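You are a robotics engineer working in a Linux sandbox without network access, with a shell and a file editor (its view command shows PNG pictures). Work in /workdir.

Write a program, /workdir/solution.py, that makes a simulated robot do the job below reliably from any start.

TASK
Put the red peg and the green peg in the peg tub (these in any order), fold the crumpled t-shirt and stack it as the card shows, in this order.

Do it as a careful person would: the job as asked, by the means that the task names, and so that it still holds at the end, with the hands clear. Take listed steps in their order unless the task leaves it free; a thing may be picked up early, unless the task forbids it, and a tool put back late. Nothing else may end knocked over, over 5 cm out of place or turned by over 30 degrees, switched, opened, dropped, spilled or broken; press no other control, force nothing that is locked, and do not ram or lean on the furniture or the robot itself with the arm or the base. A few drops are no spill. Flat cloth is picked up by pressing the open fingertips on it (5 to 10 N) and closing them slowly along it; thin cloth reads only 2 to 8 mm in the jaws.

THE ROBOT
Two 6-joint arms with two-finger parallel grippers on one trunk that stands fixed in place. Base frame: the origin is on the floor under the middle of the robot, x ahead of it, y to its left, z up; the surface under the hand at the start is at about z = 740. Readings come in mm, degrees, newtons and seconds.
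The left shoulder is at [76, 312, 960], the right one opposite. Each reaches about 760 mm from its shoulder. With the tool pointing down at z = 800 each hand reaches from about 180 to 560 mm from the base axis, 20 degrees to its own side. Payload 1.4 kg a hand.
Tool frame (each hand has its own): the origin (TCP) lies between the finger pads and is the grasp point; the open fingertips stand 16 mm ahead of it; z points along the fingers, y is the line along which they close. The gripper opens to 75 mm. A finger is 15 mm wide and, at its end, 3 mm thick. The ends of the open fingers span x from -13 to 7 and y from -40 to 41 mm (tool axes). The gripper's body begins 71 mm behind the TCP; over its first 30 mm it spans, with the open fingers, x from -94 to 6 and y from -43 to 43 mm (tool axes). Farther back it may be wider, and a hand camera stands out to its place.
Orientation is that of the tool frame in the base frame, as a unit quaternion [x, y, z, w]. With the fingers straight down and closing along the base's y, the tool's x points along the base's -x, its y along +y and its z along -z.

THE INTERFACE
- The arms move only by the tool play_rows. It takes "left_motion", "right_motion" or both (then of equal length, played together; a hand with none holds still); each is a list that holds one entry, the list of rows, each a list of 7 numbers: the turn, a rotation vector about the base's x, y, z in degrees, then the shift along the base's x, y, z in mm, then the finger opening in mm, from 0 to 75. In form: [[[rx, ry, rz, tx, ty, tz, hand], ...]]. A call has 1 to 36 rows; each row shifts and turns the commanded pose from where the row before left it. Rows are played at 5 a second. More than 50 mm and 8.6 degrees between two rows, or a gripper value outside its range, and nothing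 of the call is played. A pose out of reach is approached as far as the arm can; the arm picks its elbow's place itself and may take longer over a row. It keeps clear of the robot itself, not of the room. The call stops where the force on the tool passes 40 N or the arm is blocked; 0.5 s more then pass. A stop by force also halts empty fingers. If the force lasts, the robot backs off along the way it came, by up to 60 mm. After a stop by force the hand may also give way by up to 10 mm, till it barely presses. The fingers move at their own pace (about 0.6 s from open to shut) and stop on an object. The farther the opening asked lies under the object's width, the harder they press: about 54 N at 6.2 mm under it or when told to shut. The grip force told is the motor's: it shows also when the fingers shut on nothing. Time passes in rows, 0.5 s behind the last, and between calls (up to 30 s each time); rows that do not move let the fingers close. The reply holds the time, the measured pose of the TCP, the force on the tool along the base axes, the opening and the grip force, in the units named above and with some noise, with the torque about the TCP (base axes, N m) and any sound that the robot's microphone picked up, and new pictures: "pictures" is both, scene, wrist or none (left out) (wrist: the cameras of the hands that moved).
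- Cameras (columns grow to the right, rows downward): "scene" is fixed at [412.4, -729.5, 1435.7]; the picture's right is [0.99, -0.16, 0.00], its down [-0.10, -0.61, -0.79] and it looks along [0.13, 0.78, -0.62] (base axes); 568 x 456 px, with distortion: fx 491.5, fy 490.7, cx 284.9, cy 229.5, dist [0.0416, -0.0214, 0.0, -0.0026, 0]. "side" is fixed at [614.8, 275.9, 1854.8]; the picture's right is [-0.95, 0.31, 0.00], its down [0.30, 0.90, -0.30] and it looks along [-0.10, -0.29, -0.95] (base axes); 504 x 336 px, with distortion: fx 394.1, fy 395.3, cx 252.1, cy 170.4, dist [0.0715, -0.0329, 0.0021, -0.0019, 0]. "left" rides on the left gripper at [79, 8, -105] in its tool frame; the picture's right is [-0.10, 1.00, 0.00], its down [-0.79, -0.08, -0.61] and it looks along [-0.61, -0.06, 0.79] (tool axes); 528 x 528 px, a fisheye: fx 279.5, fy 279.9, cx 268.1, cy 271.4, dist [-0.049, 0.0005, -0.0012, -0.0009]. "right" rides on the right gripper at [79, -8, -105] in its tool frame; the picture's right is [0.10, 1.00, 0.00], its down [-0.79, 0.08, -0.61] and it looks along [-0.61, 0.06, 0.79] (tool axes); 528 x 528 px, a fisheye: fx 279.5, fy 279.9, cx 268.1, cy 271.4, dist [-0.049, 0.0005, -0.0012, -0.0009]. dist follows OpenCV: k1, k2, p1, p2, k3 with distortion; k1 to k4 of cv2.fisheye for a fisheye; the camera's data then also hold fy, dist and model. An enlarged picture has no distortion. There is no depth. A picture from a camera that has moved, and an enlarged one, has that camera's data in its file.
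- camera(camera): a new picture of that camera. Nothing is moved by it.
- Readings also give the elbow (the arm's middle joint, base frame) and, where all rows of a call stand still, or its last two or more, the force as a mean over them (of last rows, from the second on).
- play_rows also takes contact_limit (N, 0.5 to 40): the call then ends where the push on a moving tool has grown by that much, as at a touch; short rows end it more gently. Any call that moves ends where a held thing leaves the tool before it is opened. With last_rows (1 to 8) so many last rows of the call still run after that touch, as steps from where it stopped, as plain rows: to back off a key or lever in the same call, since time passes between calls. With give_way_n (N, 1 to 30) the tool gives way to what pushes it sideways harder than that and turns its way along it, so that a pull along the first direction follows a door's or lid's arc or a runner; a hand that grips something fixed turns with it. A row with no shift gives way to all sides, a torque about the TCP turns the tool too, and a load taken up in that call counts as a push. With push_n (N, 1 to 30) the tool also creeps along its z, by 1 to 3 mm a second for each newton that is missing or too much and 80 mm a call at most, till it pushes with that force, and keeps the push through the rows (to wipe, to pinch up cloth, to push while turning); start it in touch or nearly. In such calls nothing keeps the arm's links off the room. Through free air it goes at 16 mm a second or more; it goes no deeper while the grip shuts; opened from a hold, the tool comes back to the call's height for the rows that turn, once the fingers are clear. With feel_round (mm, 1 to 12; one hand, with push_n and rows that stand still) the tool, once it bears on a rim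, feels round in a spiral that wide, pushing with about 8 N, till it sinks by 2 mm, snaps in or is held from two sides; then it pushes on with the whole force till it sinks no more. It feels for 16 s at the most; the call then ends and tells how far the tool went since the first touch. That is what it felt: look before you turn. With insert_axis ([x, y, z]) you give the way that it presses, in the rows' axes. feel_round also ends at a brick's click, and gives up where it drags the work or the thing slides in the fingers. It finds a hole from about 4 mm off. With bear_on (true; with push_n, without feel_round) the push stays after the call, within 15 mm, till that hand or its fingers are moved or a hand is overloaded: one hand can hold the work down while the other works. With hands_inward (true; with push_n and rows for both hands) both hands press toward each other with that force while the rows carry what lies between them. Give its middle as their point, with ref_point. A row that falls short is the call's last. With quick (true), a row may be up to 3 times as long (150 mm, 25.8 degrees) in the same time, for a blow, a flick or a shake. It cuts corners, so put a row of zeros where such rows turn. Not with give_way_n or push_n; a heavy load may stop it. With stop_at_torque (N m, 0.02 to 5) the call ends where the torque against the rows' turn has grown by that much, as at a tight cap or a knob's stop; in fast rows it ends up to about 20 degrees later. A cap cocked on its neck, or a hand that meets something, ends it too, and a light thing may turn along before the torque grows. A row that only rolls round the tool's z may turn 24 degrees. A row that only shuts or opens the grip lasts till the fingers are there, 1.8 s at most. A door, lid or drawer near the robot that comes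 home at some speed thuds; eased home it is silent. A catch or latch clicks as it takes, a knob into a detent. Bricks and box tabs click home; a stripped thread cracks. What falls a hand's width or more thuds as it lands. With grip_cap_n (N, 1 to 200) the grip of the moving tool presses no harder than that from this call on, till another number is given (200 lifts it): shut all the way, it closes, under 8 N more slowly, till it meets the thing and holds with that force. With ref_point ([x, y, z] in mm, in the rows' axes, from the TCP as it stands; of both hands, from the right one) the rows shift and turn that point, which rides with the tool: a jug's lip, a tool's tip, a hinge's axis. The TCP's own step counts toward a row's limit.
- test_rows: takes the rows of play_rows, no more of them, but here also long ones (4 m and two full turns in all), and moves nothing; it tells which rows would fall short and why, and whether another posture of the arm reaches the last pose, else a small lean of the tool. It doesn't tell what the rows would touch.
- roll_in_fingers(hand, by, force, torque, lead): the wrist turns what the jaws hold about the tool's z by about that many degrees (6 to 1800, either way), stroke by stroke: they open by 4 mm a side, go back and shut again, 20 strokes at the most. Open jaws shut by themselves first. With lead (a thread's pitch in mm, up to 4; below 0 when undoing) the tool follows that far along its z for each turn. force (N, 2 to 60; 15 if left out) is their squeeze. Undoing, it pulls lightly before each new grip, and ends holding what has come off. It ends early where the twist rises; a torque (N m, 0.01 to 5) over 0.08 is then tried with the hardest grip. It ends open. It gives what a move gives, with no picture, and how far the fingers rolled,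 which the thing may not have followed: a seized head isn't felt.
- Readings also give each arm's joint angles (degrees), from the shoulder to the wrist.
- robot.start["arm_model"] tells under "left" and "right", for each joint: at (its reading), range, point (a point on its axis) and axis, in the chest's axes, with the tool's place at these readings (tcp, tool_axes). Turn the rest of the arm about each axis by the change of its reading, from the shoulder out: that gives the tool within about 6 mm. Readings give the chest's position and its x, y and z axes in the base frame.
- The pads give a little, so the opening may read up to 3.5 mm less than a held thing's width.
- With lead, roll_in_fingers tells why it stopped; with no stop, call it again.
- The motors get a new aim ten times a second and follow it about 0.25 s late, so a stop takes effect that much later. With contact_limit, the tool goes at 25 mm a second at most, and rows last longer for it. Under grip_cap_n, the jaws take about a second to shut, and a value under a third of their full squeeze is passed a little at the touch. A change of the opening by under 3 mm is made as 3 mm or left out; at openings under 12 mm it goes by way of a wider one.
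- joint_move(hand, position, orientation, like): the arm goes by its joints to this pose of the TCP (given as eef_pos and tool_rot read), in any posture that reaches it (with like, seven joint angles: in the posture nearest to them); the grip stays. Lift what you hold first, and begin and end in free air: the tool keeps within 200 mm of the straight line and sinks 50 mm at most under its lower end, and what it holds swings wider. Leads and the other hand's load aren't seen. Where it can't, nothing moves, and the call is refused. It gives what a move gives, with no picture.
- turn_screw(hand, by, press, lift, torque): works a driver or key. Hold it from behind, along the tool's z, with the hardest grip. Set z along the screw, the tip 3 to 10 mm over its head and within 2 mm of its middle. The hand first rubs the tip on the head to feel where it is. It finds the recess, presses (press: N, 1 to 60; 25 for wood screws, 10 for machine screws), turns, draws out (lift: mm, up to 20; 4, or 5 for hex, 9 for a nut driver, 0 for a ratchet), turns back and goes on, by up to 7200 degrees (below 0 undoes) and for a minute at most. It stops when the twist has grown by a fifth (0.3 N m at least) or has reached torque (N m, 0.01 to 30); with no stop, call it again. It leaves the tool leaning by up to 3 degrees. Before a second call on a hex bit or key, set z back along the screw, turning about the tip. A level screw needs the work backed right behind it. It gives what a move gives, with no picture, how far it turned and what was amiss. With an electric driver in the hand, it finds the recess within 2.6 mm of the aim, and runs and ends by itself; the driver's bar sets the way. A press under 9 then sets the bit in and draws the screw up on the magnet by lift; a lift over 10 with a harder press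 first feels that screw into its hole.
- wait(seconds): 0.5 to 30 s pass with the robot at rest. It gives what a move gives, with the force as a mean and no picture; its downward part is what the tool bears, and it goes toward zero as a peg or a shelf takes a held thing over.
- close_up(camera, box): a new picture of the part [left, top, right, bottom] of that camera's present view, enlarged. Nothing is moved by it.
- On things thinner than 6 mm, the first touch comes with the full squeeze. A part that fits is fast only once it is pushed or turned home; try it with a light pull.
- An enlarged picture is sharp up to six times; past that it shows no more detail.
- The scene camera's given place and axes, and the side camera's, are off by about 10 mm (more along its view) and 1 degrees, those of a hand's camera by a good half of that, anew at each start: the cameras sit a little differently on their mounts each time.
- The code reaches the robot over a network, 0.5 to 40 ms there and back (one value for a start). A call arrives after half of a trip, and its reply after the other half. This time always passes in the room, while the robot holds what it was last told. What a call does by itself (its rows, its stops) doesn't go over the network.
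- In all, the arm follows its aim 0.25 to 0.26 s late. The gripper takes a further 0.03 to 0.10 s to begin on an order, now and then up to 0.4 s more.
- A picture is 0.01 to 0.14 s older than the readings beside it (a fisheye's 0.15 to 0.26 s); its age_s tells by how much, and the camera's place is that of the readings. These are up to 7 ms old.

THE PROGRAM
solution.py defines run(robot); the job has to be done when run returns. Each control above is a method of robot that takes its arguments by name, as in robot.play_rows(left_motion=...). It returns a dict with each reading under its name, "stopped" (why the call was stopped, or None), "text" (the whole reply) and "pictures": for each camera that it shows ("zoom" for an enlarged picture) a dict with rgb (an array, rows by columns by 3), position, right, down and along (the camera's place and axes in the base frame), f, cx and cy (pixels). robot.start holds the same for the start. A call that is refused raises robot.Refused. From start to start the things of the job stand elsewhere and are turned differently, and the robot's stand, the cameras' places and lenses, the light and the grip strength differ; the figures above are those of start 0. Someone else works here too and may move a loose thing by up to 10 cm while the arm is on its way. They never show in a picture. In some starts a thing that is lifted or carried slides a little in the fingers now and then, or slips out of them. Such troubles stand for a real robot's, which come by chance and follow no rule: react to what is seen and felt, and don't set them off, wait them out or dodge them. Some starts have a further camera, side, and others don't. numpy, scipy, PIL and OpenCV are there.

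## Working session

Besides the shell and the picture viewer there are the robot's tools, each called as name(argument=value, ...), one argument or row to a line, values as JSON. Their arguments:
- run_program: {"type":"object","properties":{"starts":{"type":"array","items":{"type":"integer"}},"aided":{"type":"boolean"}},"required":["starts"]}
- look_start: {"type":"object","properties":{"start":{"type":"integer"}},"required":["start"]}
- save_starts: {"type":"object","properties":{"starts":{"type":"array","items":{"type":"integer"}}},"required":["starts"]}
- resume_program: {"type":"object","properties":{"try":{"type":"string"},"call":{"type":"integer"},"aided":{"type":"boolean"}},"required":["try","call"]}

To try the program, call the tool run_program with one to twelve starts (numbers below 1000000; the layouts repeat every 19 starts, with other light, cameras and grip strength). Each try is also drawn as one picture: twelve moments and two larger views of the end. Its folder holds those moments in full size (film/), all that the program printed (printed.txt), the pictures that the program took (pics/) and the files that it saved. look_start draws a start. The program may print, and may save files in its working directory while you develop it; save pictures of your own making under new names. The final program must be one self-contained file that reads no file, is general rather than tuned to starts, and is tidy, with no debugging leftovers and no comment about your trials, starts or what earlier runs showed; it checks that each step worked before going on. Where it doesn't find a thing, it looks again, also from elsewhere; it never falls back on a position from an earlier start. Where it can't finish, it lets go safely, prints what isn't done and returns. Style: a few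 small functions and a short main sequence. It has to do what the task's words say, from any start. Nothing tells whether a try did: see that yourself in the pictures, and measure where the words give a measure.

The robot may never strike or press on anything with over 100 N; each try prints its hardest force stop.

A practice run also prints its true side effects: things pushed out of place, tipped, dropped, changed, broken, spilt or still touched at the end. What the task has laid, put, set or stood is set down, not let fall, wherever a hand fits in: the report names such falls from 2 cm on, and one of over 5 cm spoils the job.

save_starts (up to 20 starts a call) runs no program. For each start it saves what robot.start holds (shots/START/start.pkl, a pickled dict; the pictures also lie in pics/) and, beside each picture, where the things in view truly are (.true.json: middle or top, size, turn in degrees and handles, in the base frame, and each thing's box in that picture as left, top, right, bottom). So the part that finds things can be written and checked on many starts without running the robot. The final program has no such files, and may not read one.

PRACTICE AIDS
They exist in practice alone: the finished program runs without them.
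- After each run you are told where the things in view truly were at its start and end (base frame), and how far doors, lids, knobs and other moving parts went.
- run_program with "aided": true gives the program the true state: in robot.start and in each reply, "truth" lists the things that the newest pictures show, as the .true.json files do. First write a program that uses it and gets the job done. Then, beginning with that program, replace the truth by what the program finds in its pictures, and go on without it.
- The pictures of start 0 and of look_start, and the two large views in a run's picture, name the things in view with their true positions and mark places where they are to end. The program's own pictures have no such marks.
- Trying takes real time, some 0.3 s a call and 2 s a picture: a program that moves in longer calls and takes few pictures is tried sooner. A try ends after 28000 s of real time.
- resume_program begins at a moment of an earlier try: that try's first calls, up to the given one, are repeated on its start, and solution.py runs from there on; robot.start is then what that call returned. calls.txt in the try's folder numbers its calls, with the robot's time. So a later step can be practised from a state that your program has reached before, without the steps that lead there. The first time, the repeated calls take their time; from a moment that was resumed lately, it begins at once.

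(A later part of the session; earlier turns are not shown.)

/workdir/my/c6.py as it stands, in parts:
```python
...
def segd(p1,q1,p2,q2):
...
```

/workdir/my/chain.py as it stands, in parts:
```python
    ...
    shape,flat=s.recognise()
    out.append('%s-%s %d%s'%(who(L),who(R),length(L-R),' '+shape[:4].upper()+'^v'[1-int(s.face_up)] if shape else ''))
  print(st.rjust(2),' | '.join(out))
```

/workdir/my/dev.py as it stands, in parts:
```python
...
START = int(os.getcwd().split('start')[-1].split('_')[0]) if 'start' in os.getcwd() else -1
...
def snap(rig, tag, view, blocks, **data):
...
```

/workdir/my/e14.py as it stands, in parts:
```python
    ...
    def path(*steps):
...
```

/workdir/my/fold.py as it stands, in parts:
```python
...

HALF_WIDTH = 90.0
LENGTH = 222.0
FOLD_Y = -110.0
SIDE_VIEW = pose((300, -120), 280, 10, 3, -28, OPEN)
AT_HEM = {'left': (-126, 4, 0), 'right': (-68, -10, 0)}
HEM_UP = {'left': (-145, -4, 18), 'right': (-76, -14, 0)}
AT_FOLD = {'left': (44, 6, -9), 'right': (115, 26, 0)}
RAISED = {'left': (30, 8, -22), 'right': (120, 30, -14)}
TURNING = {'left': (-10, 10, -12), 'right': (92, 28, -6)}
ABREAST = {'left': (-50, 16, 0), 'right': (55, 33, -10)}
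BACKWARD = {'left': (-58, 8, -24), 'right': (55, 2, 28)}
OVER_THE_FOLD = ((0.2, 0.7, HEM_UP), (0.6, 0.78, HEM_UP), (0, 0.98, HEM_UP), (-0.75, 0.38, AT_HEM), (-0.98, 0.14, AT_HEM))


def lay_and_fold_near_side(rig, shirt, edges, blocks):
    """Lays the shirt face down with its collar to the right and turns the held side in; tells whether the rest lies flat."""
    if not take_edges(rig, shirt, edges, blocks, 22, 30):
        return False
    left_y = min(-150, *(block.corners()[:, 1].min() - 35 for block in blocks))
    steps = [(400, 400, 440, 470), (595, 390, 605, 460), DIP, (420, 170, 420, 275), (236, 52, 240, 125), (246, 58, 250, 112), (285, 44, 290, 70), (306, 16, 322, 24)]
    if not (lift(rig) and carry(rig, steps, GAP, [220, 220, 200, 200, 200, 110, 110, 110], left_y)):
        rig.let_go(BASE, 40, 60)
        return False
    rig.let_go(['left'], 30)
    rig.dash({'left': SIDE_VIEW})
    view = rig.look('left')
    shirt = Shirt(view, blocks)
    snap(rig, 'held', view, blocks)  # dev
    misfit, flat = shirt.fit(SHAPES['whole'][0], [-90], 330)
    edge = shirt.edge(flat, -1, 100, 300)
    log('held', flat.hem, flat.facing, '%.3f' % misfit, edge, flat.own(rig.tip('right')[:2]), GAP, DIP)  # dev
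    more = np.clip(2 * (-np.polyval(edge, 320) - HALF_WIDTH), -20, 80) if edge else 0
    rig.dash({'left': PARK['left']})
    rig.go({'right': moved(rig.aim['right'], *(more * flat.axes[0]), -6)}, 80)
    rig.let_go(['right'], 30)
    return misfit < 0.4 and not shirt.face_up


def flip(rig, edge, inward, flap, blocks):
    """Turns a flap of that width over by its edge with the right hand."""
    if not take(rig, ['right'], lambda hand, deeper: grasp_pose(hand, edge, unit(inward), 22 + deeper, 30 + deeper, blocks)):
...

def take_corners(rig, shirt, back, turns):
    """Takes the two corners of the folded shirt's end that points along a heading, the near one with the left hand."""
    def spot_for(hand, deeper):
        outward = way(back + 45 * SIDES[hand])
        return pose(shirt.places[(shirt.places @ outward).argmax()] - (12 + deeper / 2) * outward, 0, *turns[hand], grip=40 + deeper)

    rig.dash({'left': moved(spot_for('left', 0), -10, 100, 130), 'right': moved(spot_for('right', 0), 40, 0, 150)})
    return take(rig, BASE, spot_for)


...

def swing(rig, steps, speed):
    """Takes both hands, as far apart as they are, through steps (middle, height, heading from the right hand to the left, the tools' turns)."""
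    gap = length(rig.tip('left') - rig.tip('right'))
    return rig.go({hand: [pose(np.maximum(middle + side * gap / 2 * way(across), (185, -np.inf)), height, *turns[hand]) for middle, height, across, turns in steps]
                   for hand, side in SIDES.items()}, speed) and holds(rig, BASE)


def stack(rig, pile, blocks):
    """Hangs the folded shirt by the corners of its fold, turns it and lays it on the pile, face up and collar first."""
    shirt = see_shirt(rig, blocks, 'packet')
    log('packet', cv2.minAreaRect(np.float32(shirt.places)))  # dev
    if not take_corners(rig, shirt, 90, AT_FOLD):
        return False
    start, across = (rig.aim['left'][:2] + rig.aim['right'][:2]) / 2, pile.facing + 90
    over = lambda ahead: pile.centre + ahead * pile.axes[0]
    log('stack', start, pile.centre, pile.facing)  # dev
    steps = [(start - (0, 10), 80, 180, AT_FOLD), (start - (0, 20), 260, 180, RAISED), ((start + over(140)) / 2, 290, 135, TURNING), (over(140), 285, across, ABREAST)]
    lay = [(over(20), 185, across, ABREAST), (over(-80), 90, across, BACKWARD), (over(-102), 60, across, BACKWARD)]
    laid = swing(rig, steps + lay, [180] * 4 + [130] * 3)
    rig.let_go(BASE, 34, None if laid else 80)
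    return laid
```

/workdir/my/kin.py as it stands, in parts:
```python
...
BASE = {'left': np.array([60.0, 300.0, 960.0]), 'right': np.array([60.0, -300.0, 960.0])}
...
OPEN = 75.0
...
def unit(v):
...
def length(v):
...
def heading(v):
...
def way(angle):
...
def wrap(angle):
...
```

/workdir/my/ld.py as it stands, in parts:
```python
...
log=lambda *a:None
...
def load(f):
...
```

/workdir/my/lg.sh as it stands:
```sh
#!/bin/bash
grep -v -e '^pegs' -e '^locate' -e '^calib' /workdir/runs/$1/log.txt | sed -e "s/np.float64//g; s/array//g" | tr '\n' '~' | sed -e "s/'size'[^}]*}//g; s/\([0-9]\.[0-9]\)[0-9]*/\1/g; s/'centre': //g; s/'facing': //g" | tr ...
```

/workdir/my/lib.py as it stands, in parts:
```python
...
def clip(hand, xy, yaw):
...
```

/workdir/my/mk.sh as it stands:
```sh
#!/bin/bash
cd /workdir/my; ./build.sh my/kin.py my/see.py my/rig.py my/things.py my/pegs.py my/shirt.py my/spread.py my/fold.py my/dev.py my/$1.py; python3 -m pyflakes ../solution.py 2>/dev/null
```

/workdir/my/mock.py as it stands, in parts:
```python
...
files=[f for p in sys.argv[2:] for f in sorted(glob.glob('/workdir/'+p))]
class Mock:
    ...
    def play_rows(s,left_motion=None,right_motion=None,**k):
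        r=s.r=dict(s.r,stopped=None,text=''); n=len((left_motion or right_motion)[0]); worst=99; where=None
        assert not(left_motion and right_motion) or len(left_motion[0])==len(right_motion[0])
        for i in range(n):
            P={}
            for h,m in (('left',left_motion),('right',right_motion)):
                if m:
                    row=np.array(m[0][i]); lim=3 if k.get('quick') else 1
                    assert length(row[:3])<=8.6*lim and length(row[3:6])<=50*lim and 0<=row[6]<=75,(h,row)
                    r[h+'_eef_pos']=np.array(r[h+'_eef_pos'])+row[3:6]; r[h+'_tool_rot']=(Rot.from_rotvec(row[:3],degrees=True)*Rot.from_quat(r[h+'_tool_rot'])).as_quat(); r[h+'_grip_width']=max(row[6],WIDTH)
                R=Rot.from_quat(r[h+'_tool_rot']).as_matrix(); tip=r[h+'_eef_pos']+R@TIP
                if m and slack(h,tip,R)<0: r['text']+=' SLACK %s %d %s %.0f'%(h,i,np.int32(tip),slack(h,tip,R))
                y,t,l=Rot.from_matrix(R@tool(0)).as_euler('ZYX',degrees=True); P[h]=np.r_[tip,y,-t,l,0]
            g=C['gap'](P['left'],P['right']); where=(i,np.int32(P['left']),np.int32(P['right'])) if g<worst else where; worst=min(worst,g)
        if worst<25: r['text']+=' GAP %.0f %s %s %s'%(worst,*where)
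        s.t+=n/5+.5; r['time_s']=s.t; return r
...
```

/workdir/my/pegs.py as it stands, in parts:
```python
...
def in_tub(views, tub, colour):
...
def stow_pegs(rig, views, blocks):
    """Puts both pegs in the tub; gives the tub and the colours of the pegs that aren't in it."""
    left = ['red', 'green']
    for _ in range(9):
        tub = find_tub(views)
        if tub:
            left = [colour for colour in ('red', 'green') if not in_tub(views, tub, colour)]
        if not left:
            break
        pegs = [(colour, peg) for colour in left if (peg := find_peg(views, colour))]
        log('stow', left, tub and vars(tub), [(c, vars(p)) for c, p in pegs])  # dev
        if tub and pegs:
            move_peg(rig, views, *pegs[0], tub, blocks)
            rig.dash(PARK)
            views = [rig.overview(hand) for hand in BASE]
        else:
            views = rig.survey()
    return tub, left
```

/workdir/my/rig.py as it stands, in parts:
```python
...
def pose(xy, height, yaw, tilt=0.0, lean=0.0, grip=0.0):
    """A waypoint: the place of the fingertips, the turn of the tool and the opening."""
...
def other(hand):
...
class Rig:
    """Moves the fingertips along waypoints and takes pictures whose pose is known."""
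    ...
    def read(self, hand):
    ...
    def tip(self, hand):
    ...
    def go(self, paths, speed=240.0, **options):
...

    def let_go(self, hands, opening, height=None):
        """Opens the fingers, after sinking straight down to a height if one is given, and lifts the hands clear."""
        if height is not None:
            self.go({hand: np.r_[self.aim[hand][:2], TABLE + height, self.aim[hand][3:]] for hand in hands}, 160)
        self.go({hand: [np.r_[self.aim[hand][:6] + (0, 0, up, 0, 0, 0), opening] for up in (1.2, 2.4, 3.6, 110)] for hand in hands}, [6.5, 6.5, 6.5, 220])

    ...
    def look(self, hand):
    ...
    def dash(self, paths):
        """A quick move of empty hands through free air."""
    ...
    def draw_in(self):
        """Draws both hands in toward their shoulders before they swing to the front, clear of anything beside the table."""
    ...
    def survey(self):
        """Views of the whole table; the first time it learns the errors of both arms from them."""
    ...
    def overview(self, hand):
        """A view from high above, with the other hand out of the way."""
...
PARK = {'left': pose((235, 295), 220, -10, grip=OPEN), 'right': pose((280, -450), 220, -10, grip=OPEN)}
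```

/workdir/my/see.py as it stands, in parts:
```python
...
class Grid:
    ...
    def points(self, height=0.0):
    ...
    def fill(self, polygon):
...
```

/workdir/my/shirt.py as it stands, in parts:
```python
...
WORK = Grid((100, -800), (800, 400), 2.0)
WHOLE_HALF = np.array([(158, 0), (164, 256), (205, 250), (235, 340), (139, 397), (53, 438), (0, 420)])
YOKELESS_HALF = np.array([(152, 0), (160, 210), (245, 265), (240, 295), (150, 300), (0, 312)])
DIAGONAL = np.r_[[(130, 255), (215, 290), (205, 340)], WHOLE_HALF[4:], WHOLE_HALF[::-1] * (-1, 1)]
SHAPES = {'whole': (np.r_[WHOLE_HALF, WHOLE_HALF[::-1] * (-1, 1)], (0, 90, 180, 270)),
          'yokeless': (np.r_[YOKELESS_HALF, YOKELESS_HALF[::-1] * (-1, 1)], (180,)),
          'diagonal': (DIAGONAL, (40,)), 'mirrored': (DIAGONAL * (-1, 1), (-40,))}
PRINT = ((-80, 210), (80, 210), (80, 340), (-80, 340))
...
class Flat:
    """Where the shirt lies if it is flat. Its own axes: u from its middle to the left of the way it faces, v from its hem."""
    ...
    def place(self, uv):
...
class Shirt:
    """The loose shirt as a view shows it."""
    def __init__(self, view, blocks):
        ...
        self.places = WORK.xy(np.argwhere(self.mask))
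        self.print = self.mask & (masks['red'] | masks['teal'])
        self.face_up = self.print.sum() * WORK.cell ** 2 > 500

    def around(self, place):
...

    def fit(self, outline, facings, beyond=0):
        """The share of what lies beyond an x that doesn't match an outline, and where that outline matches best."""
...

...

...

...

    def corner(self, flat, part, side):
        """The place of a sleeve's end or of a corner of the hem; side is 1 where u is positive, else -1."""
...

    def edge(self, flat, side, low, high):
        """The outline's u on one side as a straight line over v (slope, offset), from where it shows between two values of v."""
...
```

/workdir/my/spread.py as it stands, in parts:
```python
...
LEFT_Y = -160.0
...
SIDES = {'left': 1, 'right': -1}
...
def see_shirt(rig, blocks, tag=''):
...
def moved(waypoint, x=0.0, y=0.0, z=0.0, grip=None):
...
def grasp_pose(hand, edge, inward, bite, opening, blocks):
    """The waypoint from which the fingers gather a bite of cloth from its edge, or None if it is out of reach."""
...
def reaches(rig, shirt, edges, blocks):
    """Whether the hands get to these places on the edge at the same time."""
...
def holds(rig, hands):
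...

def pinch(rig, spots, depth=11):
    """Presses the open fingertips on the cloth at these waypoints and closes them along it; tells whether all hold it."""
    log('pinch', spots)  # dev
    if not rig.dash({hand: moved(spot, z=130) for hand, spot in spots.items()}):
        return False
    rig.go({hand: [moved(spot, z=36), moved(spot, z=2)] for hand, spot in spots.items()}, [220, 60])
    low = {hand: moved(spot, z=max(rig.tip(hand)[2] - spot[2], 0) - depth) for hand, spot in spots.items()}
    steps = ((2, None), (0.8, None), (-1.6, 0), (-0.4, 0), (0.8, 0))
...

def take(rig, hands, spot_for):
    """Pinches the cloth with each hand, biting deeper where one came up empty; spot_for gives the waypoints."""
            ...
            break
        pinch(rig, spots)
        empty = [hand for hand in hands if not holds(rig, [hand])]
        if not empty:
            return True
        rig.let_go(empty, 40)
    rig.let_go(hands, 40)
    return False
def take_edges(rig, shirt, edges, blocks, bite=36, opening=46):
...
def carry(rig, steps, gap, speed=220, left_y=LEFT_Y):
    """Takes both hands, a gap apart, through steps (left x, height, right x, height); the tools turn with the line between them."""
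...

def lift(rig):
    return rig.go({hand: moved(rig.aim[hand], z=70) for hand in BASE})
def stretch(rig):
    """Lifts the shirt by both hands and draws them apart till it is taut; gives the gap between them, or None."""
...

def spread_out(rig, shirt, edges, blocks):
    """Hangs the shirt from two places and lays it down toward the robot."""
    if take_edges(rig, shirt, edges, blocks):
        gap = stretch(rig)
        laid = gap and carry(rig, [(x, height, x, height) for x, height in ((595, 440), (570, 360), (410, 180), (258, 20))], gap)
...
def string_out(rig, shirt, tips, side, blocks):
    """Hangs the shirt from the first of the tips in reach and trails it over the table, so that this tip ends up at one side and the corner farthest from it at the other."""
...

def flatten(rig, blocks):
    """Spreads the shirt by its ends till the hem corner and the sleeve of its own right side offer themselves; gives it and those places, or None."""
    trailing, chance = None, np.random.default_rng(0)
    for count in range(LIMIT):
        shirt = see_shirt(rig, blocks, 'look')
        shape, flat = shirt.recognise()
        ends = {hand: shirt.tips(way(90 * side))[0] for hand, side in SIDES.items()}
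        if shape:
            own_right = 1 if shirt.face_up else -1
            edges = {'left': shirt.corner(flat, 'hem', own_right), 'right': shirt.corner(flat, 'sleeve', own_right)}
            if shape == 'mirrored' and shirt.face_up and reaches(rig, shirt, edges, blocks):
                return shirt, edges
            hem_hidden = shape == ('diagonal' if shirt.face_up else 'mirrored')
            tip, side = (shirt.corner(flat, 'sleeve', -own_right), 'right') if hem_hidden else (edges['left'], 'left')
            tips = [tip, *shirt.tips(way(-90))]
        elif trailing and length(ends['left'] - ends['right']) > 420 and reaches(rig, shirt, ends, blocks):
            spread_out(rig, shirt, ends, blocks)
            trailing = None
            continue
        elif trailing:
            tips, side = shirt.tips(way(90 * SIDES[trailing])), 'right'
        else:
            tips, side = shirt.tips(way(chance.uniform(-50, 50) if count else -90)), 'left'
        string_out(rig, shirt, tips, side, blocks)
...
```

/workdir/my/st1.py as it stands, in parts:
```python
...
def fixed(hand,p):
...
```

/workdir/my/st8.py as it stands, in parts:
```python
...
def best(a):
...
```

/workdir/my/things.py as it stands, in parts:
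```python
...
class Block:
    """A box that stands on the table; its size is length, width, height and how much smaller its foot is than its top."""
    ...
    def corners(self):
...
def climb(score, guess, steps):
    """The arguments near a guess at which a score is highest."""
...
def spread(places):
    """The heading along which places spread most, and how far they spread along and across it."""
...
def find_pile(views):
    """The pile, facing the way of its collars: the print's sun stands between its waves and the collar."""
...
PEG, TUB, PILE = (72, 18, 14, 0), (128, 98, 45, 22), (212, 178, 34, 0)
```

View /workdir/my/a.png

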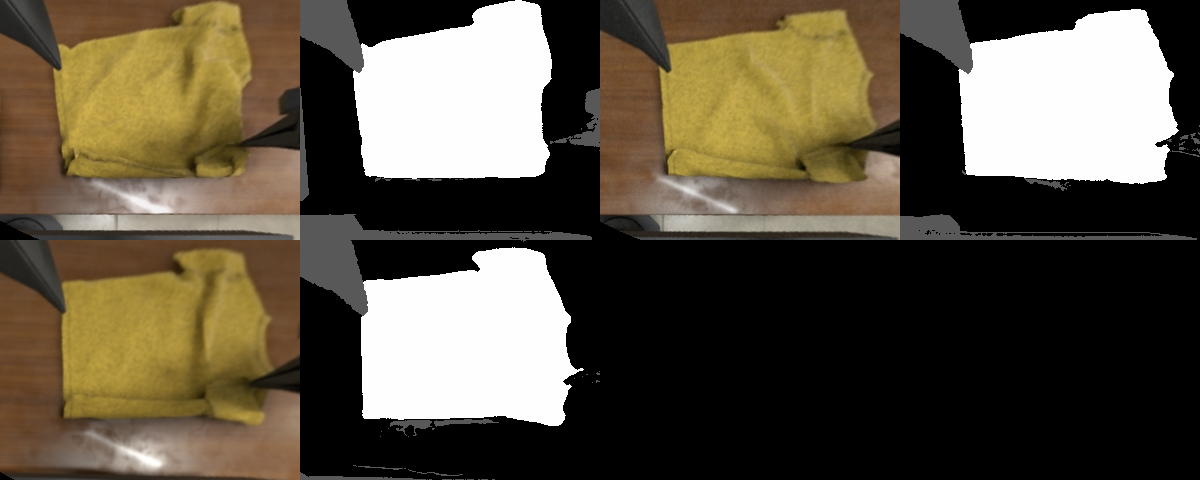

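```bash
cd /workdir; for f in shirt spread fold pegs; do cp my/$f.py my/old/${f}_033.py; done
python3 - <<'E'
import re
def sub(f,a,b,n=1):
    s=open(f).read(); assert s.count(a)>=1,(f,a); open(f,'w').write(s.replace(a,b) if n==0 else s.replace(a,b,n))
f='my/pegs.py'
sub(f,"left = [colour for colour in ('red', 'green') if not in_tub(views, tub, colour)]","left = [colour for colour in left if not in_tub(views, tub, colour)]")
f='my/shirt.py'
s=open(f).read()
a=s.index("WHOLE_HALF ="); b=s.index("PRINT =")
s=s[:a]+'''HALF = np.array([(158, 0), (164, 256), (205, 250), (235, 340), (139, 397), (53, 438), (0, 420)])
YOKELESS_HALF = np.array([(152, 0), (160, 210), (245, 265), (240, 295), (150, 300), (0, 312)])
SHAPES = {'sided': (np.r_[HALF, [(-53, 438), (-95, 415), (-95, 0)]], -90),
          'yokeless': (np.r_[YOKELESS_HALF, YOKELESS_HALF[::-1] * (-1, 1)], 180),
          'diagonal': (np.r_[HALF, HALF[:3:-1] * (-1, 1), [(-205, 340), (-215, 290), (-130, 255)]], -40)}
'''+s[b:]
s=s.replace("""        self.print = self.mask & (masks['red'] | masks['teal'])
        self.face_up = self.print.sum() * WORK.cell ** 2 > 500
""","""        self.print = self.mask & (masks['red'] | masks['teal'])
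        self.waves = (self.mask & masks['teal']).sum() * WORK.cell ** 2
""")
a=s.index("    def fit("); b=s.index("    def corner(")
s=s[:a]+'''    def fit(self, shape, beyond=0):
        """The share of what lies beyond an x that doesn't match one of the shapes, and where that shape matches best."""
        outline, facing = SHAPES[shape]
        evidence = self.evidence * (WORK.points()[..., 0] > beyond)

        def overlap(x):
            flat = Flat(x)
            return evidence[WORK.fill(flat.place(outline))].sum() + self.print[WORK.fill(flat.place(PRINT))].sum()

        flat = Flat(climb(overlap, np.r_[self.places.mean(0) - Flat(np.r_[0, 0, facing]).place(outline.mean(0) * 0.9), facing], (15, 15, 8)))
        return (WORK.fill(flat.place(outline)) != self.mask)[evidence != 0].sum() / max(1, (evidence == 1).sum()), flat

    def recognise(self):
        """The name of the shape that it lies in (None if it is none of the known ones), and where."""
        misfit, flat, shape = min(((*self.fit(shape), shape) for shape in SHAPES), key=lambda fit: fit[0])
        log('fit', shape, round(flat.facing), '%.3f' % misfit, self.waves)  # dev
        return shape if misfit < 0.215 and abs(wrap(flat.facing - SHAPES[shape][1])) < 20 else None, flat

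'''+s[b:]
a=s.index("    def edge(")
s=s[:a]+'''    def sides(self, flat, vs):
        """The lowest and the highest u of the outline at each of these v."""
        own = flat.own(self.places)
        return np.array([np.percentile(band, (0, 100)) if len(band := own[abs(own[:, 1] - v) < 4, 0]) else (0, 0) for v in vs])
'''
open(f,'w').write(s)

f='my/spread.py'
s=open(f).read()
a=s.index("def lift("); b=s.index("def spread_out(")
s=s[:a]+'''def stretch(rig, heights, left_y=LEFT_Y):
    """Lifts the shirt by both hands to these heights and draws them apart till it is taut; gives the gap between them, or None."""
    gap = length(rig.aim['left'][:2] - rig.aim['right'][:2]) - 20
    rig.go({hand: moved(rig.aim[hand], z=70) for hand in BASE})
    while carry(rig, [(420, heights[0], 420, heights[1])], gap, left_y=left_y):
        lag = gap - (rig.tip('left') - rig.tip('right'))[1]
        log('stretch', round(gap), round(lag), np.round(rig.last['left_force']), np.round(rig.last['right_force']))  # dev
        if lag > 9 or gap > 480:
            return gap - 2.5 * max(lag - 6, 0)
        gap += 25


'''+s[b:].replace("gap = stretch(rig)","gap = stretch(rig, (440, 440))")
a=s.index("def flatten(")
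s=s[:a]+'''def flatten(rig, blocks):
    """Spreads the shirt by its ends till it lies folded along its diagonal; gives it and the hem corner and sleeve of one side, or None."""
    trailing = None
    for count in range(LIMIT[0]):
        LIMIT[0] -= 1  # dev
        shirt = see_shirt(rig, blocks, 'look')
        shape, flat = shirt.recognise()
        one_side = {'left': shirt.corner(flat, 'hem', 1), 'right': shirt.corner(flat, 'sleeve', 1)}
        ends = {hand: shirt.tips(way(90 * side))[0] for hand, side in SIDES.items()}
        if shape == 'diagonal' and reaches(rig, shirt, one_side, blocks):
            return shirt, one_side
        if trailing and length(ends['left'] - ends['right']) > 420 and reaches(rig, shirt, ends, blocks):
            spread_out(rig, shirt, ends, blocks)
            trailing = None
            continue
        tips, side = shirt.tips(way(90 * SIDES[trailing] if trailing else -50 - 7 * (count % 3))), 'right'
        if shape == 'yokeless' or shape == 'sided' and shirt.waves > 1000:
            tips, side = [shirt.corner(flat, 'hem', 1 if shirt.waves > 100 else -1), *tips], 'left'
        elif not trailing and shirt.area < 60000:
            tips, side = shirt.tips(way(-90)), 'left'
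        string_out(rig, shirt, tips, side, blocks)
        trailing = other(side)
'''
open(f,'w').write(s)
sub('my/shirt.py',"        self.print = self.mask","        self.area = len(self.places) * WORK.cell ** 2\n        self.print = self.mask")

f='my/fold.py'
s=open(f).read()
a=s.index("HALF_WIDTH ="); b=s.index("def take_corners(")
s=s[:a]+'''HALF_WIDTH = 90.0
SIDE_VIEW = pose((300, -120), 280, 10, 3, -28, OPEN)
AT_HEM = {'left': (-135, 0, 0), 'right': (-55, -15, 0)}
HEM_UP = {'left': (-135, -3, 16), 'right': (-55, -14, 14)}
HEM_OVER = {'left': (-135, 22, 25), 'right': (-55, -3, 3)}
AT_FOLD = {'left': (44, 6, -9), 'right': (115, 26, 0)}
RAISED = {'left': (30, 8, -22), 'right': (120, 30, -14)}
TURNING = {'left': (-10, 10, -12), 'right': (92, 28, -6)}
ABREAST = {'left': (-50, 16, 0), 'right': (55, 33, -10)}
BACKWARD = {'left': (-58, 8, -24), 'right': (55, 2, 28)}
LAY = ((595, 400, 610, 505), (580, 360, 590, 470), (525, 305, 535, 425), (420, 185, 420, 295), (236, 52, 240, 125))
TURN_IN = ((268, 58, 285, 118), (310, 48, 335, 80), (338, 16, 368, 26))
OVER_THE_FOLD = ((155, 170, HEM_UP), (0, 195, HEM_UP), (-140, 110, HEM_OVER), (-198, 25, HEM_OVER))


def free_y(blocks, x):
    """How far to the left the table is free, up to an x."""
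    return min(block.corners()[:, 1].min() for block in blocks if block.corners()[:, 0].min() < x)


def lay_and_fold_near_side(rig, shirt, edges, blocks):
    """Lays the shirt down with its collar to the right and turns the held side in; tells whether the rest lies flat and face down."""
    if not take_edges(rig, shirt, edges, blocks, 22, 30):
        return False
    left_y = min(-150, free_y(blocks, 700) - 35)
    gap = stretch(rig, (410, 505), left_y)
    if not (gap and carry(rig, LAY + TURN_IN, gap - SLACK, [200] * len(LAY) + [110] * len(TURN_IN), left_y)):
        rig.let_go(BASE, 40, 60)
        return False
    rig.let_go(['left'], 30)
    rig.dash({'left': SIDE_VIEW})
    view = rig.look('left')
    shirt = Shirt(view, blocks)
    snap(rig, 'held', view, blocks)  # dev
    misfit, flat = shirt.fit('sided', 330)
    near = -np.median(shirt.sides(flat, range(260, 380, 10))[:, 0])
    log('held', flat.hem, round(flat.facing), '%.3f' % misfit, shirt.sides(flat, range(20, 420, 40)).T.astype(int).tolist(), flat.own(rig.tip('right')[:2]), round(near), round(gap), SLACK)  # dev
    rig.dash({'left': PARK['left']})
    rig.go({'right': moved(rig.aim['right'], *(np.clip(2 * (near - HALF_WIDTH), -20, 80) * flat.axes[0]), -6)}, 80)
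    rig.let_go(['right'], 30)
    return misfit < 0.25 and shirt.waves < 1000


def flip(rig, edge, end, blocks):
    """Turns a flap over with the right hand, so that a place on its edge comes to lie at end."""
    if not take(rig, ['right'], lambda hand, deeper: grasp_pose(hand, edge, unit(end - edge), 22 + deeper, 30 + deeper, blocks)):
        return False
    spot, radius = rig.aim['right'], length(end - edge) / 2
    rig.go({'right': [pose(spot[:2] + share * (end - spot[:2]), max(18, height * radius), spot[3], (1 - share) * spot[4])
                      for share, height in ((0.12, 0.5 * ARC), (0.5, ARC), (0.85, 0.65 * ARC), (1, 0))]}, 150)
    rig.let_go(['right'], 30)
    return True


def fold_far_side(rig, blocks):
    """Turns the far side in by its sleeve, and then its hem corner if that hasn't followed; gives the strip and where the shirt lay, or None."""
    shirt = see_shirt(rig, blocks, 'near')
    misfit, flat = shirt.fit('sided', 330)
    reach = shirt.sides(flat, [325])[0, 1]
    log('near', flat.hem, round(flat.facing), '%.3f' % misfit, shirt.sides(flat, range(20, 420, 40)).T.astype(int).tolist(), round(reach), ARC)  # dev
    if flip(rig, flat.place((reach, 325)), flat.place((2 * HALF_WIDTH + 14 - reach, 347)), blocks):
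        shirt = see_shirt(rig, blocks, 'strip')
        u, v = flat.own(shirt.corner(flat, 'hem', 1))
        log('strip', shirt.sides(flat, range(20, 420, 40)).T.astype(int).tolist(), round(u), round(v))  # dev
        if u > HALF_WIDTH + 18:
            flip(rig, flat.place((u, v + 15)), flat.place((2 * HALF_WIDTH - 25 - u, 10)), blocks)
            shirt = see_shirt(rig, blocks, 'strip')
            log('strip', shirt.sides(flat, range(20, 420, 40)).T.astype(int).tolist())  # dev
        return shirt, flat


'''+s[b:]
a=s.index("def take_corners("); b=s.index("def swing(")
s=s[:a]+'''def take_corners(rig, shirt, back, turns, opening):
    """Takes the two corners of the folded shirt's end that points along a heading, the near one with the left hand."""
    def spot_for(hand, deeper):
        outward = way(back + 45 * SIDES[hand])
        return pose(shirt.places[(shirt.places @ outward).argmax()] - ((opening + deeper) / 2 - 8) * outward, 0, *turns[hand], grip=opening + deeper)

    rig.dash({'left': moved(spot_for('left', 0), -10, 100, 130), 'right': moved(spot_for('right', 0), 40, 0, 150)})
    return take(rig, BASE, spot_for, 80)


def fold_in_half(rig, shirt, flat, blocks):
    """Lifts the hem, draws the strip along by it till its collar is in reach of both hands, and lays the hem on the shoulders."""
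    if not take_corners(rig, shirt, flat.facing + 180, AT_HEM, 36):
        return False
    held = {hand: rig.tip(hand)[:2] for hand in BASE}
    middle = (held['left'] + held['right']) / 2
    back = unit(middle - shirt.places[abs(flat.own(shirt.places)[:, 1] - 320) < 70].mean(0))
    crease = (middle @ back) + (min(-60, free_y(blocks, 490) - 45) - middle[1]) / back[1]
    log('half', held, round(heading(back)), round(crease))  # dev
    laid = rig.go({hand: [pose(xy + 15 * back, 50, *AT_HEM[hand])] + [pose(xy + (crease + along - xy @ back) * back, height, *turns[hand]) for along, height, turns in OVER_THE_FOLD]
                   for hand, xy in held.items()}, 140) and holds(rig, BASE)
    rig.let_go(BASE, 34, None if laid else 60, 55)
    rig.dash({'left': PARK['left']})
    return laid


'''+s[b:].replace("take_corners(rig, shirt, 90, AT_FOLD)","take_corners(rig, shirt, 90, AT_FOLD, 52)")
open(f,'w').write(s)
f='my/spread.py'
sub(f,"def pinch(rig, spots, depth=11):","def pinch(rig, spots, hover):")
sub(f,"if not rig.dash({hand: moved(spot, z=130) for hand, spot in spots.items()}):","if not rig.dash({hand: moved(spot, z=hover) for hand, spot in spots.items()}):")
sub(f,"- spot[2], 0) - depth)","- spot[2], 0) - 11)")
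sub(f,"def take(rig, hands, spot_for):","def take(rig, hands, spot_for, hover=130):")
sub(f,"        pinch(rig, spots)\n","        pinch(rig, spots, hover)\n")
sub(f,"        rig.let_go(empty, 40)\n    rig.let_go(hands, 40)","        rig.let_go(empty, 40, rise=hover - 20)\n    rig.let_go(hands, 40, rise=hover - 20)")
f='my/rig.py'
sub(f,"def let_go(self, hands, opening, height=None):","def let_go(self, hands, opening, height=None, rise=110):")
sub(f,"for up in (1.2, 2.4, 3.6, 110)]","for up in (1.2, 2.4, 3.6, rise)]")
E
cat > my/m2.py <<'E'

LIMIT = [12]
SLACK = (0, 15)[START // 2 % 2]
ARC = (0.7, 0.92)[START % 2]


def main(robot):
    rig = Rig(robot)
    rig.draw_in()
    views = rig.survey()
    pile = find_pile(views)
    tub, left = stow_pegs(rig, views, [pile])
    blocks = [pile, tub]
    done = 0
    while found := flatten(rig, blocks):
        strip = lay_and_fold_near_side(rig, *found, blocks) and fold_far_side(rig, blocks)
        if strip:
            done = 1 + (fold_in_half(rig, *strip, blocks) and 1 + stack(rig, pile, blocks))
            break
    rig.dash(PARK)
    snap(rig, 'end', rig.overview('left'), blocks)
    rig.dash(PARK)
    rig.dash({'right': pose((pile.centre[0] + 20, min(pile.centre[1] - 230, 0)), 300, 95, 0, 0, OPEN)})
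    snap(rig, 'end', rig.look('right'), blocks)
    rig.dash(PARK)
    log(rig.last.get('truth'))
    print(left, done)


def run(robot):
    try:
        main(robot)
    except Exception:
        import traceback
        log(traceback.format_exc())
        print('CRASH')
E
my/mk.sh m2; sed -i 's/s.face_up/s.waves>100/' my/chain.py; python3 my/chain.py 033; cat /tmp/e.py; ls mir | head
```

```text
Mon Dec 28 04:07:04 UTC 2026
 0 n-h1 232 | h1-S1 352 | H1-n 454 | H1-n 494 | H2-s2 478 | H2-s2 468 | S2-h2 476 | S2-H2 494 | S1-H1 521
 1 h2-h1 235 | h1-S1 371 | S2-S1 445 | S2-S1 496 YOKEv | H1-S1 478 | H1-S1 522 DIAGv | S2-S1 477 | S2-S1 474 YOKEv | H1-S1 481
 2 n-h1 239 | h1-S1 340 | h1-S1 433 | H1-S1 498 | S2-S1 467 | S2-S1 468 YOKEv | H1-S1 503 | H1-S1 518 DIAGv | H2-S2 437
 3 h2-h1 240 | h1-S1 361 | S2-S1 474 | S2-S1 484 YOKEv | H1-S1 497 | H1-S1 528 DIAGv | S1-S2 466 | S1-S2 504 YOKE^ | H2-S2 514
 4 h2-h1 235 | h1-S1 402 | S2-S1 441 | S1-S2 466 | S1-S2 476 YOKE^ | H1-N 477 | H1-n 492 | H2-S2 499 | H2-S2 486 DIAGv
 5 h2-h1 243 | h1-n 345 | H2-n 446 | H2-N 460 SIDE^ | H1-n 495 | H1-N 502 | S1-S2 474 | S1-S2 500 YOKEv | H2-S2 492
 6 h2-h1 239 | h1-S1 357 | h1-S1 460 | h1-S1 488 | S2-h2 466 | S2-h2 476 | S1-S2 476 | S1-S2 496 YOKE^ | H1-S1 517
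 7 h2-h1 241 | h1-S1 376 | H1-S1 452 | H1-S1 489 | H2-N 457 | H2-n 496 | S2-H2 483 | S2-h2 488 | S1-H1 505
 8 h2-h1 242 | h1-s1 333 | H1-s1 465 | H1-S1 484 DIAG^
10 n-s2 238 | h1-S1 390 | H1-S1 469 | S1-H1 425 | S1-H1 432 | S2-S1 483 | S2-S1 488 YOKEv | H2-S2 482 | H2-S2 504 DIAGv
12 n-h1 242 | h1-S1 355 | H1-S1 492 | H1-S1 530 DIAG^
16 n-h1 240 | h1-S1 353 | H1-S1 496 | H1-S1 506 DIAG^
found=flatten(rig,blocks)
lay_and_fold_near_side(rig,*found,blocks); strip=fold_far_side(rig,blocks); fold_in_half(rig,*strip)
f=files[0]
for c,fa in (((280,123),3),((283,70),-8),((289,263),9),((336,64),0),((336,216),0),((335,381),3)):
    files[:]=[f]; stack(rig,Block(c,fa,PILE),blocks)
a.pkl
b.pkl
c.pkl
d.pkl
```

```bash
cd /workdir; cat > /tmp/e.py <<'E'
found=flatten(rig,blocks)
blocks=[Block((336,64),0,PILE),Block((606,-23),0,TUB)]
lay_and_fold_near_side(rig,*found,blocks); strip=fold_far_side(rig,blocks); fold_in_half(rig,*strip,blocks)
f=files[0]
for c,fa in (((280,123),3),((283,70),-8),((289,263),9),((336,64),0),((335,381),3)):
    files[:]=[f]; pile=Block(c,fa,PILE); stack(rig,pile,blocks); rig.dash(PARK); rig.dash({'right': pose((pile.centre[0] + 20, min(pile.centre[1] - 230, 0)), 300, 95, 0, 0, OPEN)}); rig.dash(PARK)
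E
R=runs/033_start16; python3 my/mock.py "$(cat /tmp/e.py)" $R/k04* $R/k05* $R/k06* $R/k07* mir/c.pkl runs/033_start8/k09*; grep -v -e "^stretch" /tmp/mock_start16/log.txt | sed 's/e\[[^]]*\] F\[[^]]*\]//g; s/np.float64//g; s/array//g; s/ f0//g' | grep -v "^  .*[0-9] *$" | cut -c1-260;  grep -e GAP -e SLACK /tmp/mock_start16/log.txt | sed 's/e\[[^]]*\] F\[[^]]*\]//g' | cut -c1-260
```

```text
fit diagonal -41 0.105 4836.0
can ok
pinch {'left': ([ 261.6, -152.8,  740. ,   14. ,    0. ,    0. ,   30. ]), 'right': ([ 539.9, -311.4,  740. ,  -61.4,    0. ,    0. ,   30. ])}
held [ 380.4 -124.5] -88 0.077 [[-111, -114, -115, -120, -125, -126, -129, -133, -138, -135], [151, 155, 158, 165, 170, 171, 202, 207, 208, 195]] [-27.2 525.2] 135 500 0
near [ 371.6 -125.2] -86 0.058 [[-105, -105, -106, -100, -97, -95, -92, -94, -99, -97], [157, 159, 160, 166, 169, 170, 196, 197, 199, 182]] 198 0.7
pinch {'right': ([ 583.3, -438.2,  740. ,   95.2,   -5. ,    0. ,   30. ])}
strip [[-101, -101, -103, -98, -95, -93, -90, -86, -91, -88], [113, 159, 152, 146, 139, 122, 102, 107, 103, 80]] 161 31
pinch {'right': ([ 528. , -159.9,  740. ,   76.7,    0. ,    0. ,   30. ])}
strip [[57, -97, -104, -106, -107, -107, -112, -112, -117, -120], [63, 68, 72, 71, 71, 70, 70, 73, 77, 82]]
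pinch {'left': ([ 285.5, -176.6,  740. , -135. ,    0. ,    0. ,   36. ]), 'right': ([ 429.4, -151.5,  740. ,  -55. ,  -15. ,    0. ,   36. ])}
  [61.0|1] l [ 286 -177  820]  w36.0 r [ 429 -152  820]  w36.0  GAP 8 0 [ 280 -126  845 -134    0    0    0] [ 449 -151  855  -55  -14    0    0]
half {'left': ([ 285.6, -176.6]), 'right': ([ 429.4, -151.5])} 93 -88
  [70.3|1] l [ 290 -271  765]  w3.0 r [ 435 -264  765]  w3.0  GAP 18 2 [ 284 -161  790 -135    1    4    0] [ 428 -136  790  -55  -14    0    0]
packet ((379.54620361328125, -267.4100036621094), (219.51589965820312, 252.7269287109375), 84.61068725585938)
pinch {'left': ([ 276.7, -176.7,  740. ,   44. ,    6. ,   -9. ,   52. ]), 'right': ([ 473.3, -182.7,  740. ,  115. ,   26. ,    0. ,   52. ])}
stack [ 375.  -179.7] [280. 123.] 3
  [89.5|1] l [190 216 815] e- F[-1  1 -1] w3.0 r [195  20 815] e- F[0 0 0] w3.0  GAP 20 6 [ 276 -196  940   34    7  -18    0] [ 473 -196  940  118   28   -9    0]
packet ((379.54620361328125, -267.4100036621094), (219.51589965820312, 252.7269287109375), 84.61068725585938)
pinch {'left': ([ 276.7, -176.7,  740. ,   44. ,    6. ,   -9. ,   52. ]), 'right': ([ 473.3, -182.7,  740. ,  115. ,   26. ,    0. ,   52. ])}
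stack [ 375.  -179.7] [283.  70.] -8
  [111.6|1] l [196 182 800]  w3.0 r [185 -13 800]  w3.0  GAP 19 6 [ 276 -196  940   34    7  -18    0] [ 473 -196  940  118   28   -9    0]
packet ((379.54620361328125, -267.4100036621094), (219.51589965820312, 252.7269287109375), 84.61068725585938)
pinch {'left': ([ 276.7, -176.7,  740. ,   44. ,    6. ,   -9. ,   52. ]), 'right': ([ 473.3, -182.7,  740. ,  115. ,   26. ,    0. ,   52. ])}
stack [ 375.  -179.7] [289. 263.] 9
  [132.8|1] l [260 358 893] e- F[-1  1 -1] w3.0 r [291 164 893] e- F[0 0 0] w3.0  GAP 20 6 [ 276 -196  940   34    7  -18    0] [ 473 -196  940  118   28   -9    0]
packet ((379.54620361328125, -267.4100036621094), (219.51589965820312, 252.7269287109375), 84.61068725585938)
pinch {'left': ([ 276.7, -176.7,  740. ,   44. ,    6. ,   -9. ,   52. ]), 'right': ([ 473.3, -182.7,  740. ,  115. ,   26. ,    0. ,   52. ])}
stack [ 375.  -179.7] [336.  64.] 0
  [156.5|2] l [245 162 815] e- F[-1  1 -1] w3.0 r [245 -34 815] e- F[0 0 0] w3.0  GAP 20 6 [ 276 -196  940   34    7  -18    0] [ 473 -196  940  118   28   -9    0]
packet ((379.54620361328125, -267.4100036621094), (219.51589965820312, 252.7269287109375), 84.61068725585938)
pinch {'left': ([ 276.7, -176.7,  740. ,   44. ,    6. ,   -9. ,   52. ]), 'right': ([ 473.3, -182.7,  740. ,  115. ,   26. ,    0. ,   52. ])}
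stack [ 375.  -179.7] [335. 381.] 3
  [178.4|2] l [367 481 939] e- F[-1  1 -1] w3.0 r [377 285 939] e- F[0 0 0] w3.0  GAP 19 6 [ 276 -196  940   34    7  -18    0] [ 473 -196  940  118   28   -9    0]
  [26.2|0] l [ 338 -150  756]  w3.0 f0 r [ 368 -650  766]  w3.0 f0  SLACK left 21 [ 236 -149  792] -1
  [61.0|1] l [ 286 -177  820]  w36.0 f0 r [ 429 -152  820]  w36.0 f0  GAP 8 0 [ 280 -126  845 -134    0    0    0] [ 449 -151  855  -55  -14    0    0]
  [70.3|1] l [ 290 -271  765]  w3.0 f0 r [ 435 -264  765]  w3.0 f0  GAP 18 2 [ 284 -161  790 -135    1    4    0] [ 428 -136  790  -55  -14    0    0]
  [89.5|1] l [190 216 815] e- F[-1  1 -1] w3.0 f0 r [195  20 815] e- F[0 0 0] w3.0 f0  GAP 20 6 [ 276 -196  940   34    7  -18    0] [ 473 -196  940  118   28   -9    0]
  [111.6|1] l [196 182 800]  w3.0 f0 r [185 -13 800]  w3.0 f0  GAP 19 6 [ 276 -196  940   34    7  -18    0] [ 473 -196  940  118   28   -9    0]
  [132.8|1] l [260 358 893] e- F[-1  1 -1] w3.0 f0 r [291 164 893] e- F[0 0 0] w3.0 f0  GAP 20 6 [ 276 -196  940   34    7  -18    0] [ 473 -196  940  118   28   -9    0]
  [156.5|2] l [245 162 815] e- F[-1  1 -1] w3.0 f0 r [245 -34 815] e- F[0 0 0] w3.0 f0  GAP 20 6 [ 276 -196  940   34    7  -18    0] [ 473 -196  940  118   28   -9    0]
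  [178.4|2] l [367 481 939] e- F[-1  1 -1] w3.0 f0 r [377 285 939] e- F[0 0 0] w3.0 f0  GAP 19 6 [ 276 -196  940   34    7  -18    0] [ 473 -196  940  118   28   -9    0]
```

```bash
cd /workdir; cat > my/st9.py <<'E'
import sys; sys.path.insert(0,"/workdir/my"); from st1 import *
from multiprocessing import Pool
caps=C['caps_of']; X=C['X']; segd=C['segd']
def opts(hand,ranges,spots):
    out=[]
    for y,t,l in itertools.product(*ranges):
        ps=[fixed(hand,P(s[:2],s[2],y,t,l)) for s in spots]
        if min(sl(hand,p) for p in ps)>=1.5 and all(abs(p[5])<13 for p in ps if p[2]<745):
            c=[caps(hand,p) for p in ps]; out.append(((y,t,l),np.array([q[0] for q in c]),np.array([q[1] for q in c])))
    return out
def search(a):
    nm,LS,RS,lo,ro=a
    Ls=opts('left',lo,LS); Rs=opts('right',ro,RS); res=[]
    for l in Ls:
        for r in Rs:
            g=(segd(l[1][:,:,None],l[2][:,:,None],r[1][:,None],r[2][:,None])-X[:,6][:,None]-X[:,6][None]).min((1,2))
            res.append((round(g.min()),l[0],r[0],np.int32(g).tolist()))
    return nm,sorted(res,key=lambda r:-min(r[0],36)+(abs(r[1][1])+abs(r[2][1]))/6+(abs(r[1][2])+abs(r[2][2]))/3)[:5]
def pairs(hs,ys,G,x=372): return [[(x-s*G/2,y+s*dy,h) for h in hs for y in ys for dy in (-10,10)] for s in (1,-1)]
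if __name__=='__main__':
  for nm,out in Pool(2).imap(search,[('hem',*pairs((0,85),(-130,-205),150),((-150,-135,-120,-105),range(0,33,8),(0,6,12)),((-75,-60,-45),range(-24,9,8),(0,-6,6))),
     ('fold',*pairs((0,85),(-75,-110),155),((30,38,46,54),range(-8,33,8),(0,-6,-12)),((105,112,120,128),range(0,33,8),(0,6,12))),
     ('raised',*pairs((180,260),(-95,-130),155),((15,30,45),range(-8,33,8),(0,-10,-20,-30)),((90,105,120,135),range(0,41,10),(0,-10,-20,10))),
     ('hem up',[(297,95,170),(297,-60,195),(297,-90,195),(297,-100,90)],[(447,95,170),(447,-60,195),(447,-90,195),(447,-100,90)],((-135,-120),range(-16,25,8),(0,10,20,30)),((-75,-60,-45),range(-32,9,8),(0,10,20))),
     ('hem over',[(297,-215,110),(297,-275,25),(297,-275,80)],[(447,-215,110),(447,-275,25),(447,-275,80)],((-135,-120),range(0,41,8),(0,10,20,30)),((-75,-60,-45),range(-16,9,8),(0,10,20)))]):
    print(nm)
    for r in out: print('   ',r)
E
time python3 my/st9.py
```

```text
hem
    (38, (-105, 0, 0), (-60, 0, 6), [46, 46, 67, 62, 37, 44, 45, 55])
    (40, (-120, 8, 0), (-75, -8, 0), [51, 62, 69, 76, 40, 52, 42, 54])
    (43, (-105, 8, 0), (-75, -8, 0), [59, 62, 70, 79, 42, 47, 44, 55])
    (40, (-105, 16, 0), (-60, 0, 0), [50, 58, 60, 58, 39, 44, 54, 55])
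    (38, (-105, 16, 0), (-45, 0, 0), [40, 39, 52, 40, 38, 39, 46, 41])
fold
    (38, (54, 0, -6), (105, 16, 6), [37, 44, 37, 44, 37, 44, 37, 44])
    (40, (54, 8, -12), (105, 8, 0), [43, 39, 43, 39, 43, 39, 41, 39])
    (36, (54, 8, 0), (112, 32, 0), [36, 47, 35, 49, 36, 47, 35, 49])
    (37, (54, 8, 0), (120, 32, 0), [37, 45, 36, 47, 37, 45, 36, 47])
    (36, (30, 16, -6), (105, 16, 0), [51, 35, 51, 35, 39, 35, 37, 35])
raised
    (38, (45, 0, -10), (120, 40, 0), [48, 56, 40, 55, 41, 46, 38, 48])
    (35, (45, 0, -10), (90, 40, 0), [39, 58, 37, 58, 34, 58, 39, 57])
    (35, (45, 0, -10), (135, 40, 0), [46, 52, 38, 52, 37, 42, 35, 44])
    (38, (45, -8, -10), (90, 40, 0), [38, 44, 40, 46, 38, 44, 42, 46])
    (36, (30, 0, -20), (90, 30, 0), [36, 52, 36, 52, 36, 52, 35, 52])
hem up
    (37, (-120, 16, 0), (-75, -24, 0), [50, 42, 36, 58])
    (39, (-135, 16, 10), (-75, -8, 0), [48, 43, 39, 51])
    (38, (-120, 16, 10), (-75, -8, 0), [59, 42, 37, 67])
    (38, (-120, 24, 10), (-75, 0, 0), [45, 41, 38, 59])
    (37, (-120, 24, 10), (-60, 0, 0), [37, 41, 36, 58])
hem over
    (43, (-135, 8, 0), (-75, 0, 0), [42, 58, 45])
    (43, (-120, 8, 0), (-75, 0, 0), [43, 66, 44])
    (35, (-120, 8, 0), (-60, 0, 0), [34, 61, 37])
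    (39, (-135, 8, 0), (-75, -8, 0), [39, 62, 41])
    (38, (-135, 16, 0), (-75, 0, 0), [37, 51, 54])
real	0m4.512s
user	0m7.490s
sys	0m0.055s
```

```bash
cd /workdir; python3 - <<'E'
s=open('my/fold.py').read()
a=s.index("AT_HEM ="); b=s.index("TURNING =")
s=s[:a]+'''AT_HEM = {'left': (-115, 12, 0), 'right': (-68, -6, 0)}
HEM_UP = {'left': (-120, 18, 10), 'right': (-68, -6, 0)}
AT_FOLD = {'left': (48, 8, -6), 'right': (110, 24, 0)}
RAISED = {'left': (35, 0, -16), 'right': (105, 35, 0)}
'''+s[b:]
s=s.replace("OVER_THE_FOLD = ((155, 170, HEM_UP), (0, 195, HEM_UP), (-140, 110, HEM_OVER), (-198, 25, HEM_OVER))","OVER_THE_FOLD = ((155, 170), (0, 195), (-140, 110), (-198, 25))")
s=s.replace("[pose(xy + 15 * back, 50, *AT_HEM[hand])] + [pose(xy + (crease + along - xy @ back) * back, height, *turns[hand]) for along, height, turns in OVER_THE_FOLD]","[pose(xy + 15 * back, 50, *HEM_UP[hand])] + [pose(xy + (crease + along - xy @ back) * back, height, *HEM_UP[hand]) for along, height in OVER_THE_FOLD]")
open('my/fold.py','w').write(s)
E
my/mk.sh m2; python3 - <<'E'
import pickle
d=pickle.load(open('/workdir/runs/033_start8/k09_packet.pkl','rb')); d['view']['place']=d['view']['place']+(0,75,0); pickle.dump(d,open('/workdir/mir/p.pkl','wb'))
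E
R=runs/033_start16; python3 my/mock.py "$(cat /tmp/e.py)" $R/k04* $R/k05* $R/k06* $R/k07* mir/c.pkl mir/p.pkl; sed -i 's/worst<25/worst<32/' my/mock.py;  python3 my/mock.py "$(cat /tmp/e.py)" $R/k04* $R/k05* $R/k06* $R/k07* mir/c.pkl mir/p.pkl; grep -e GAP -e SLACK /tmp/mock_start16/log.txt | sed 's/e\[[^]]*\] F\[[^]]*\]//g' | cut -c1-260
```

```text
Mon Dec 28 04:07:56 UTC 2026
  [26.2|0] l [ 338 -150  756]  w3.0 f0 r [ 368 -650  766]  w3.0 f0  SLACK left 21 [ 236 -149  792] -1
```

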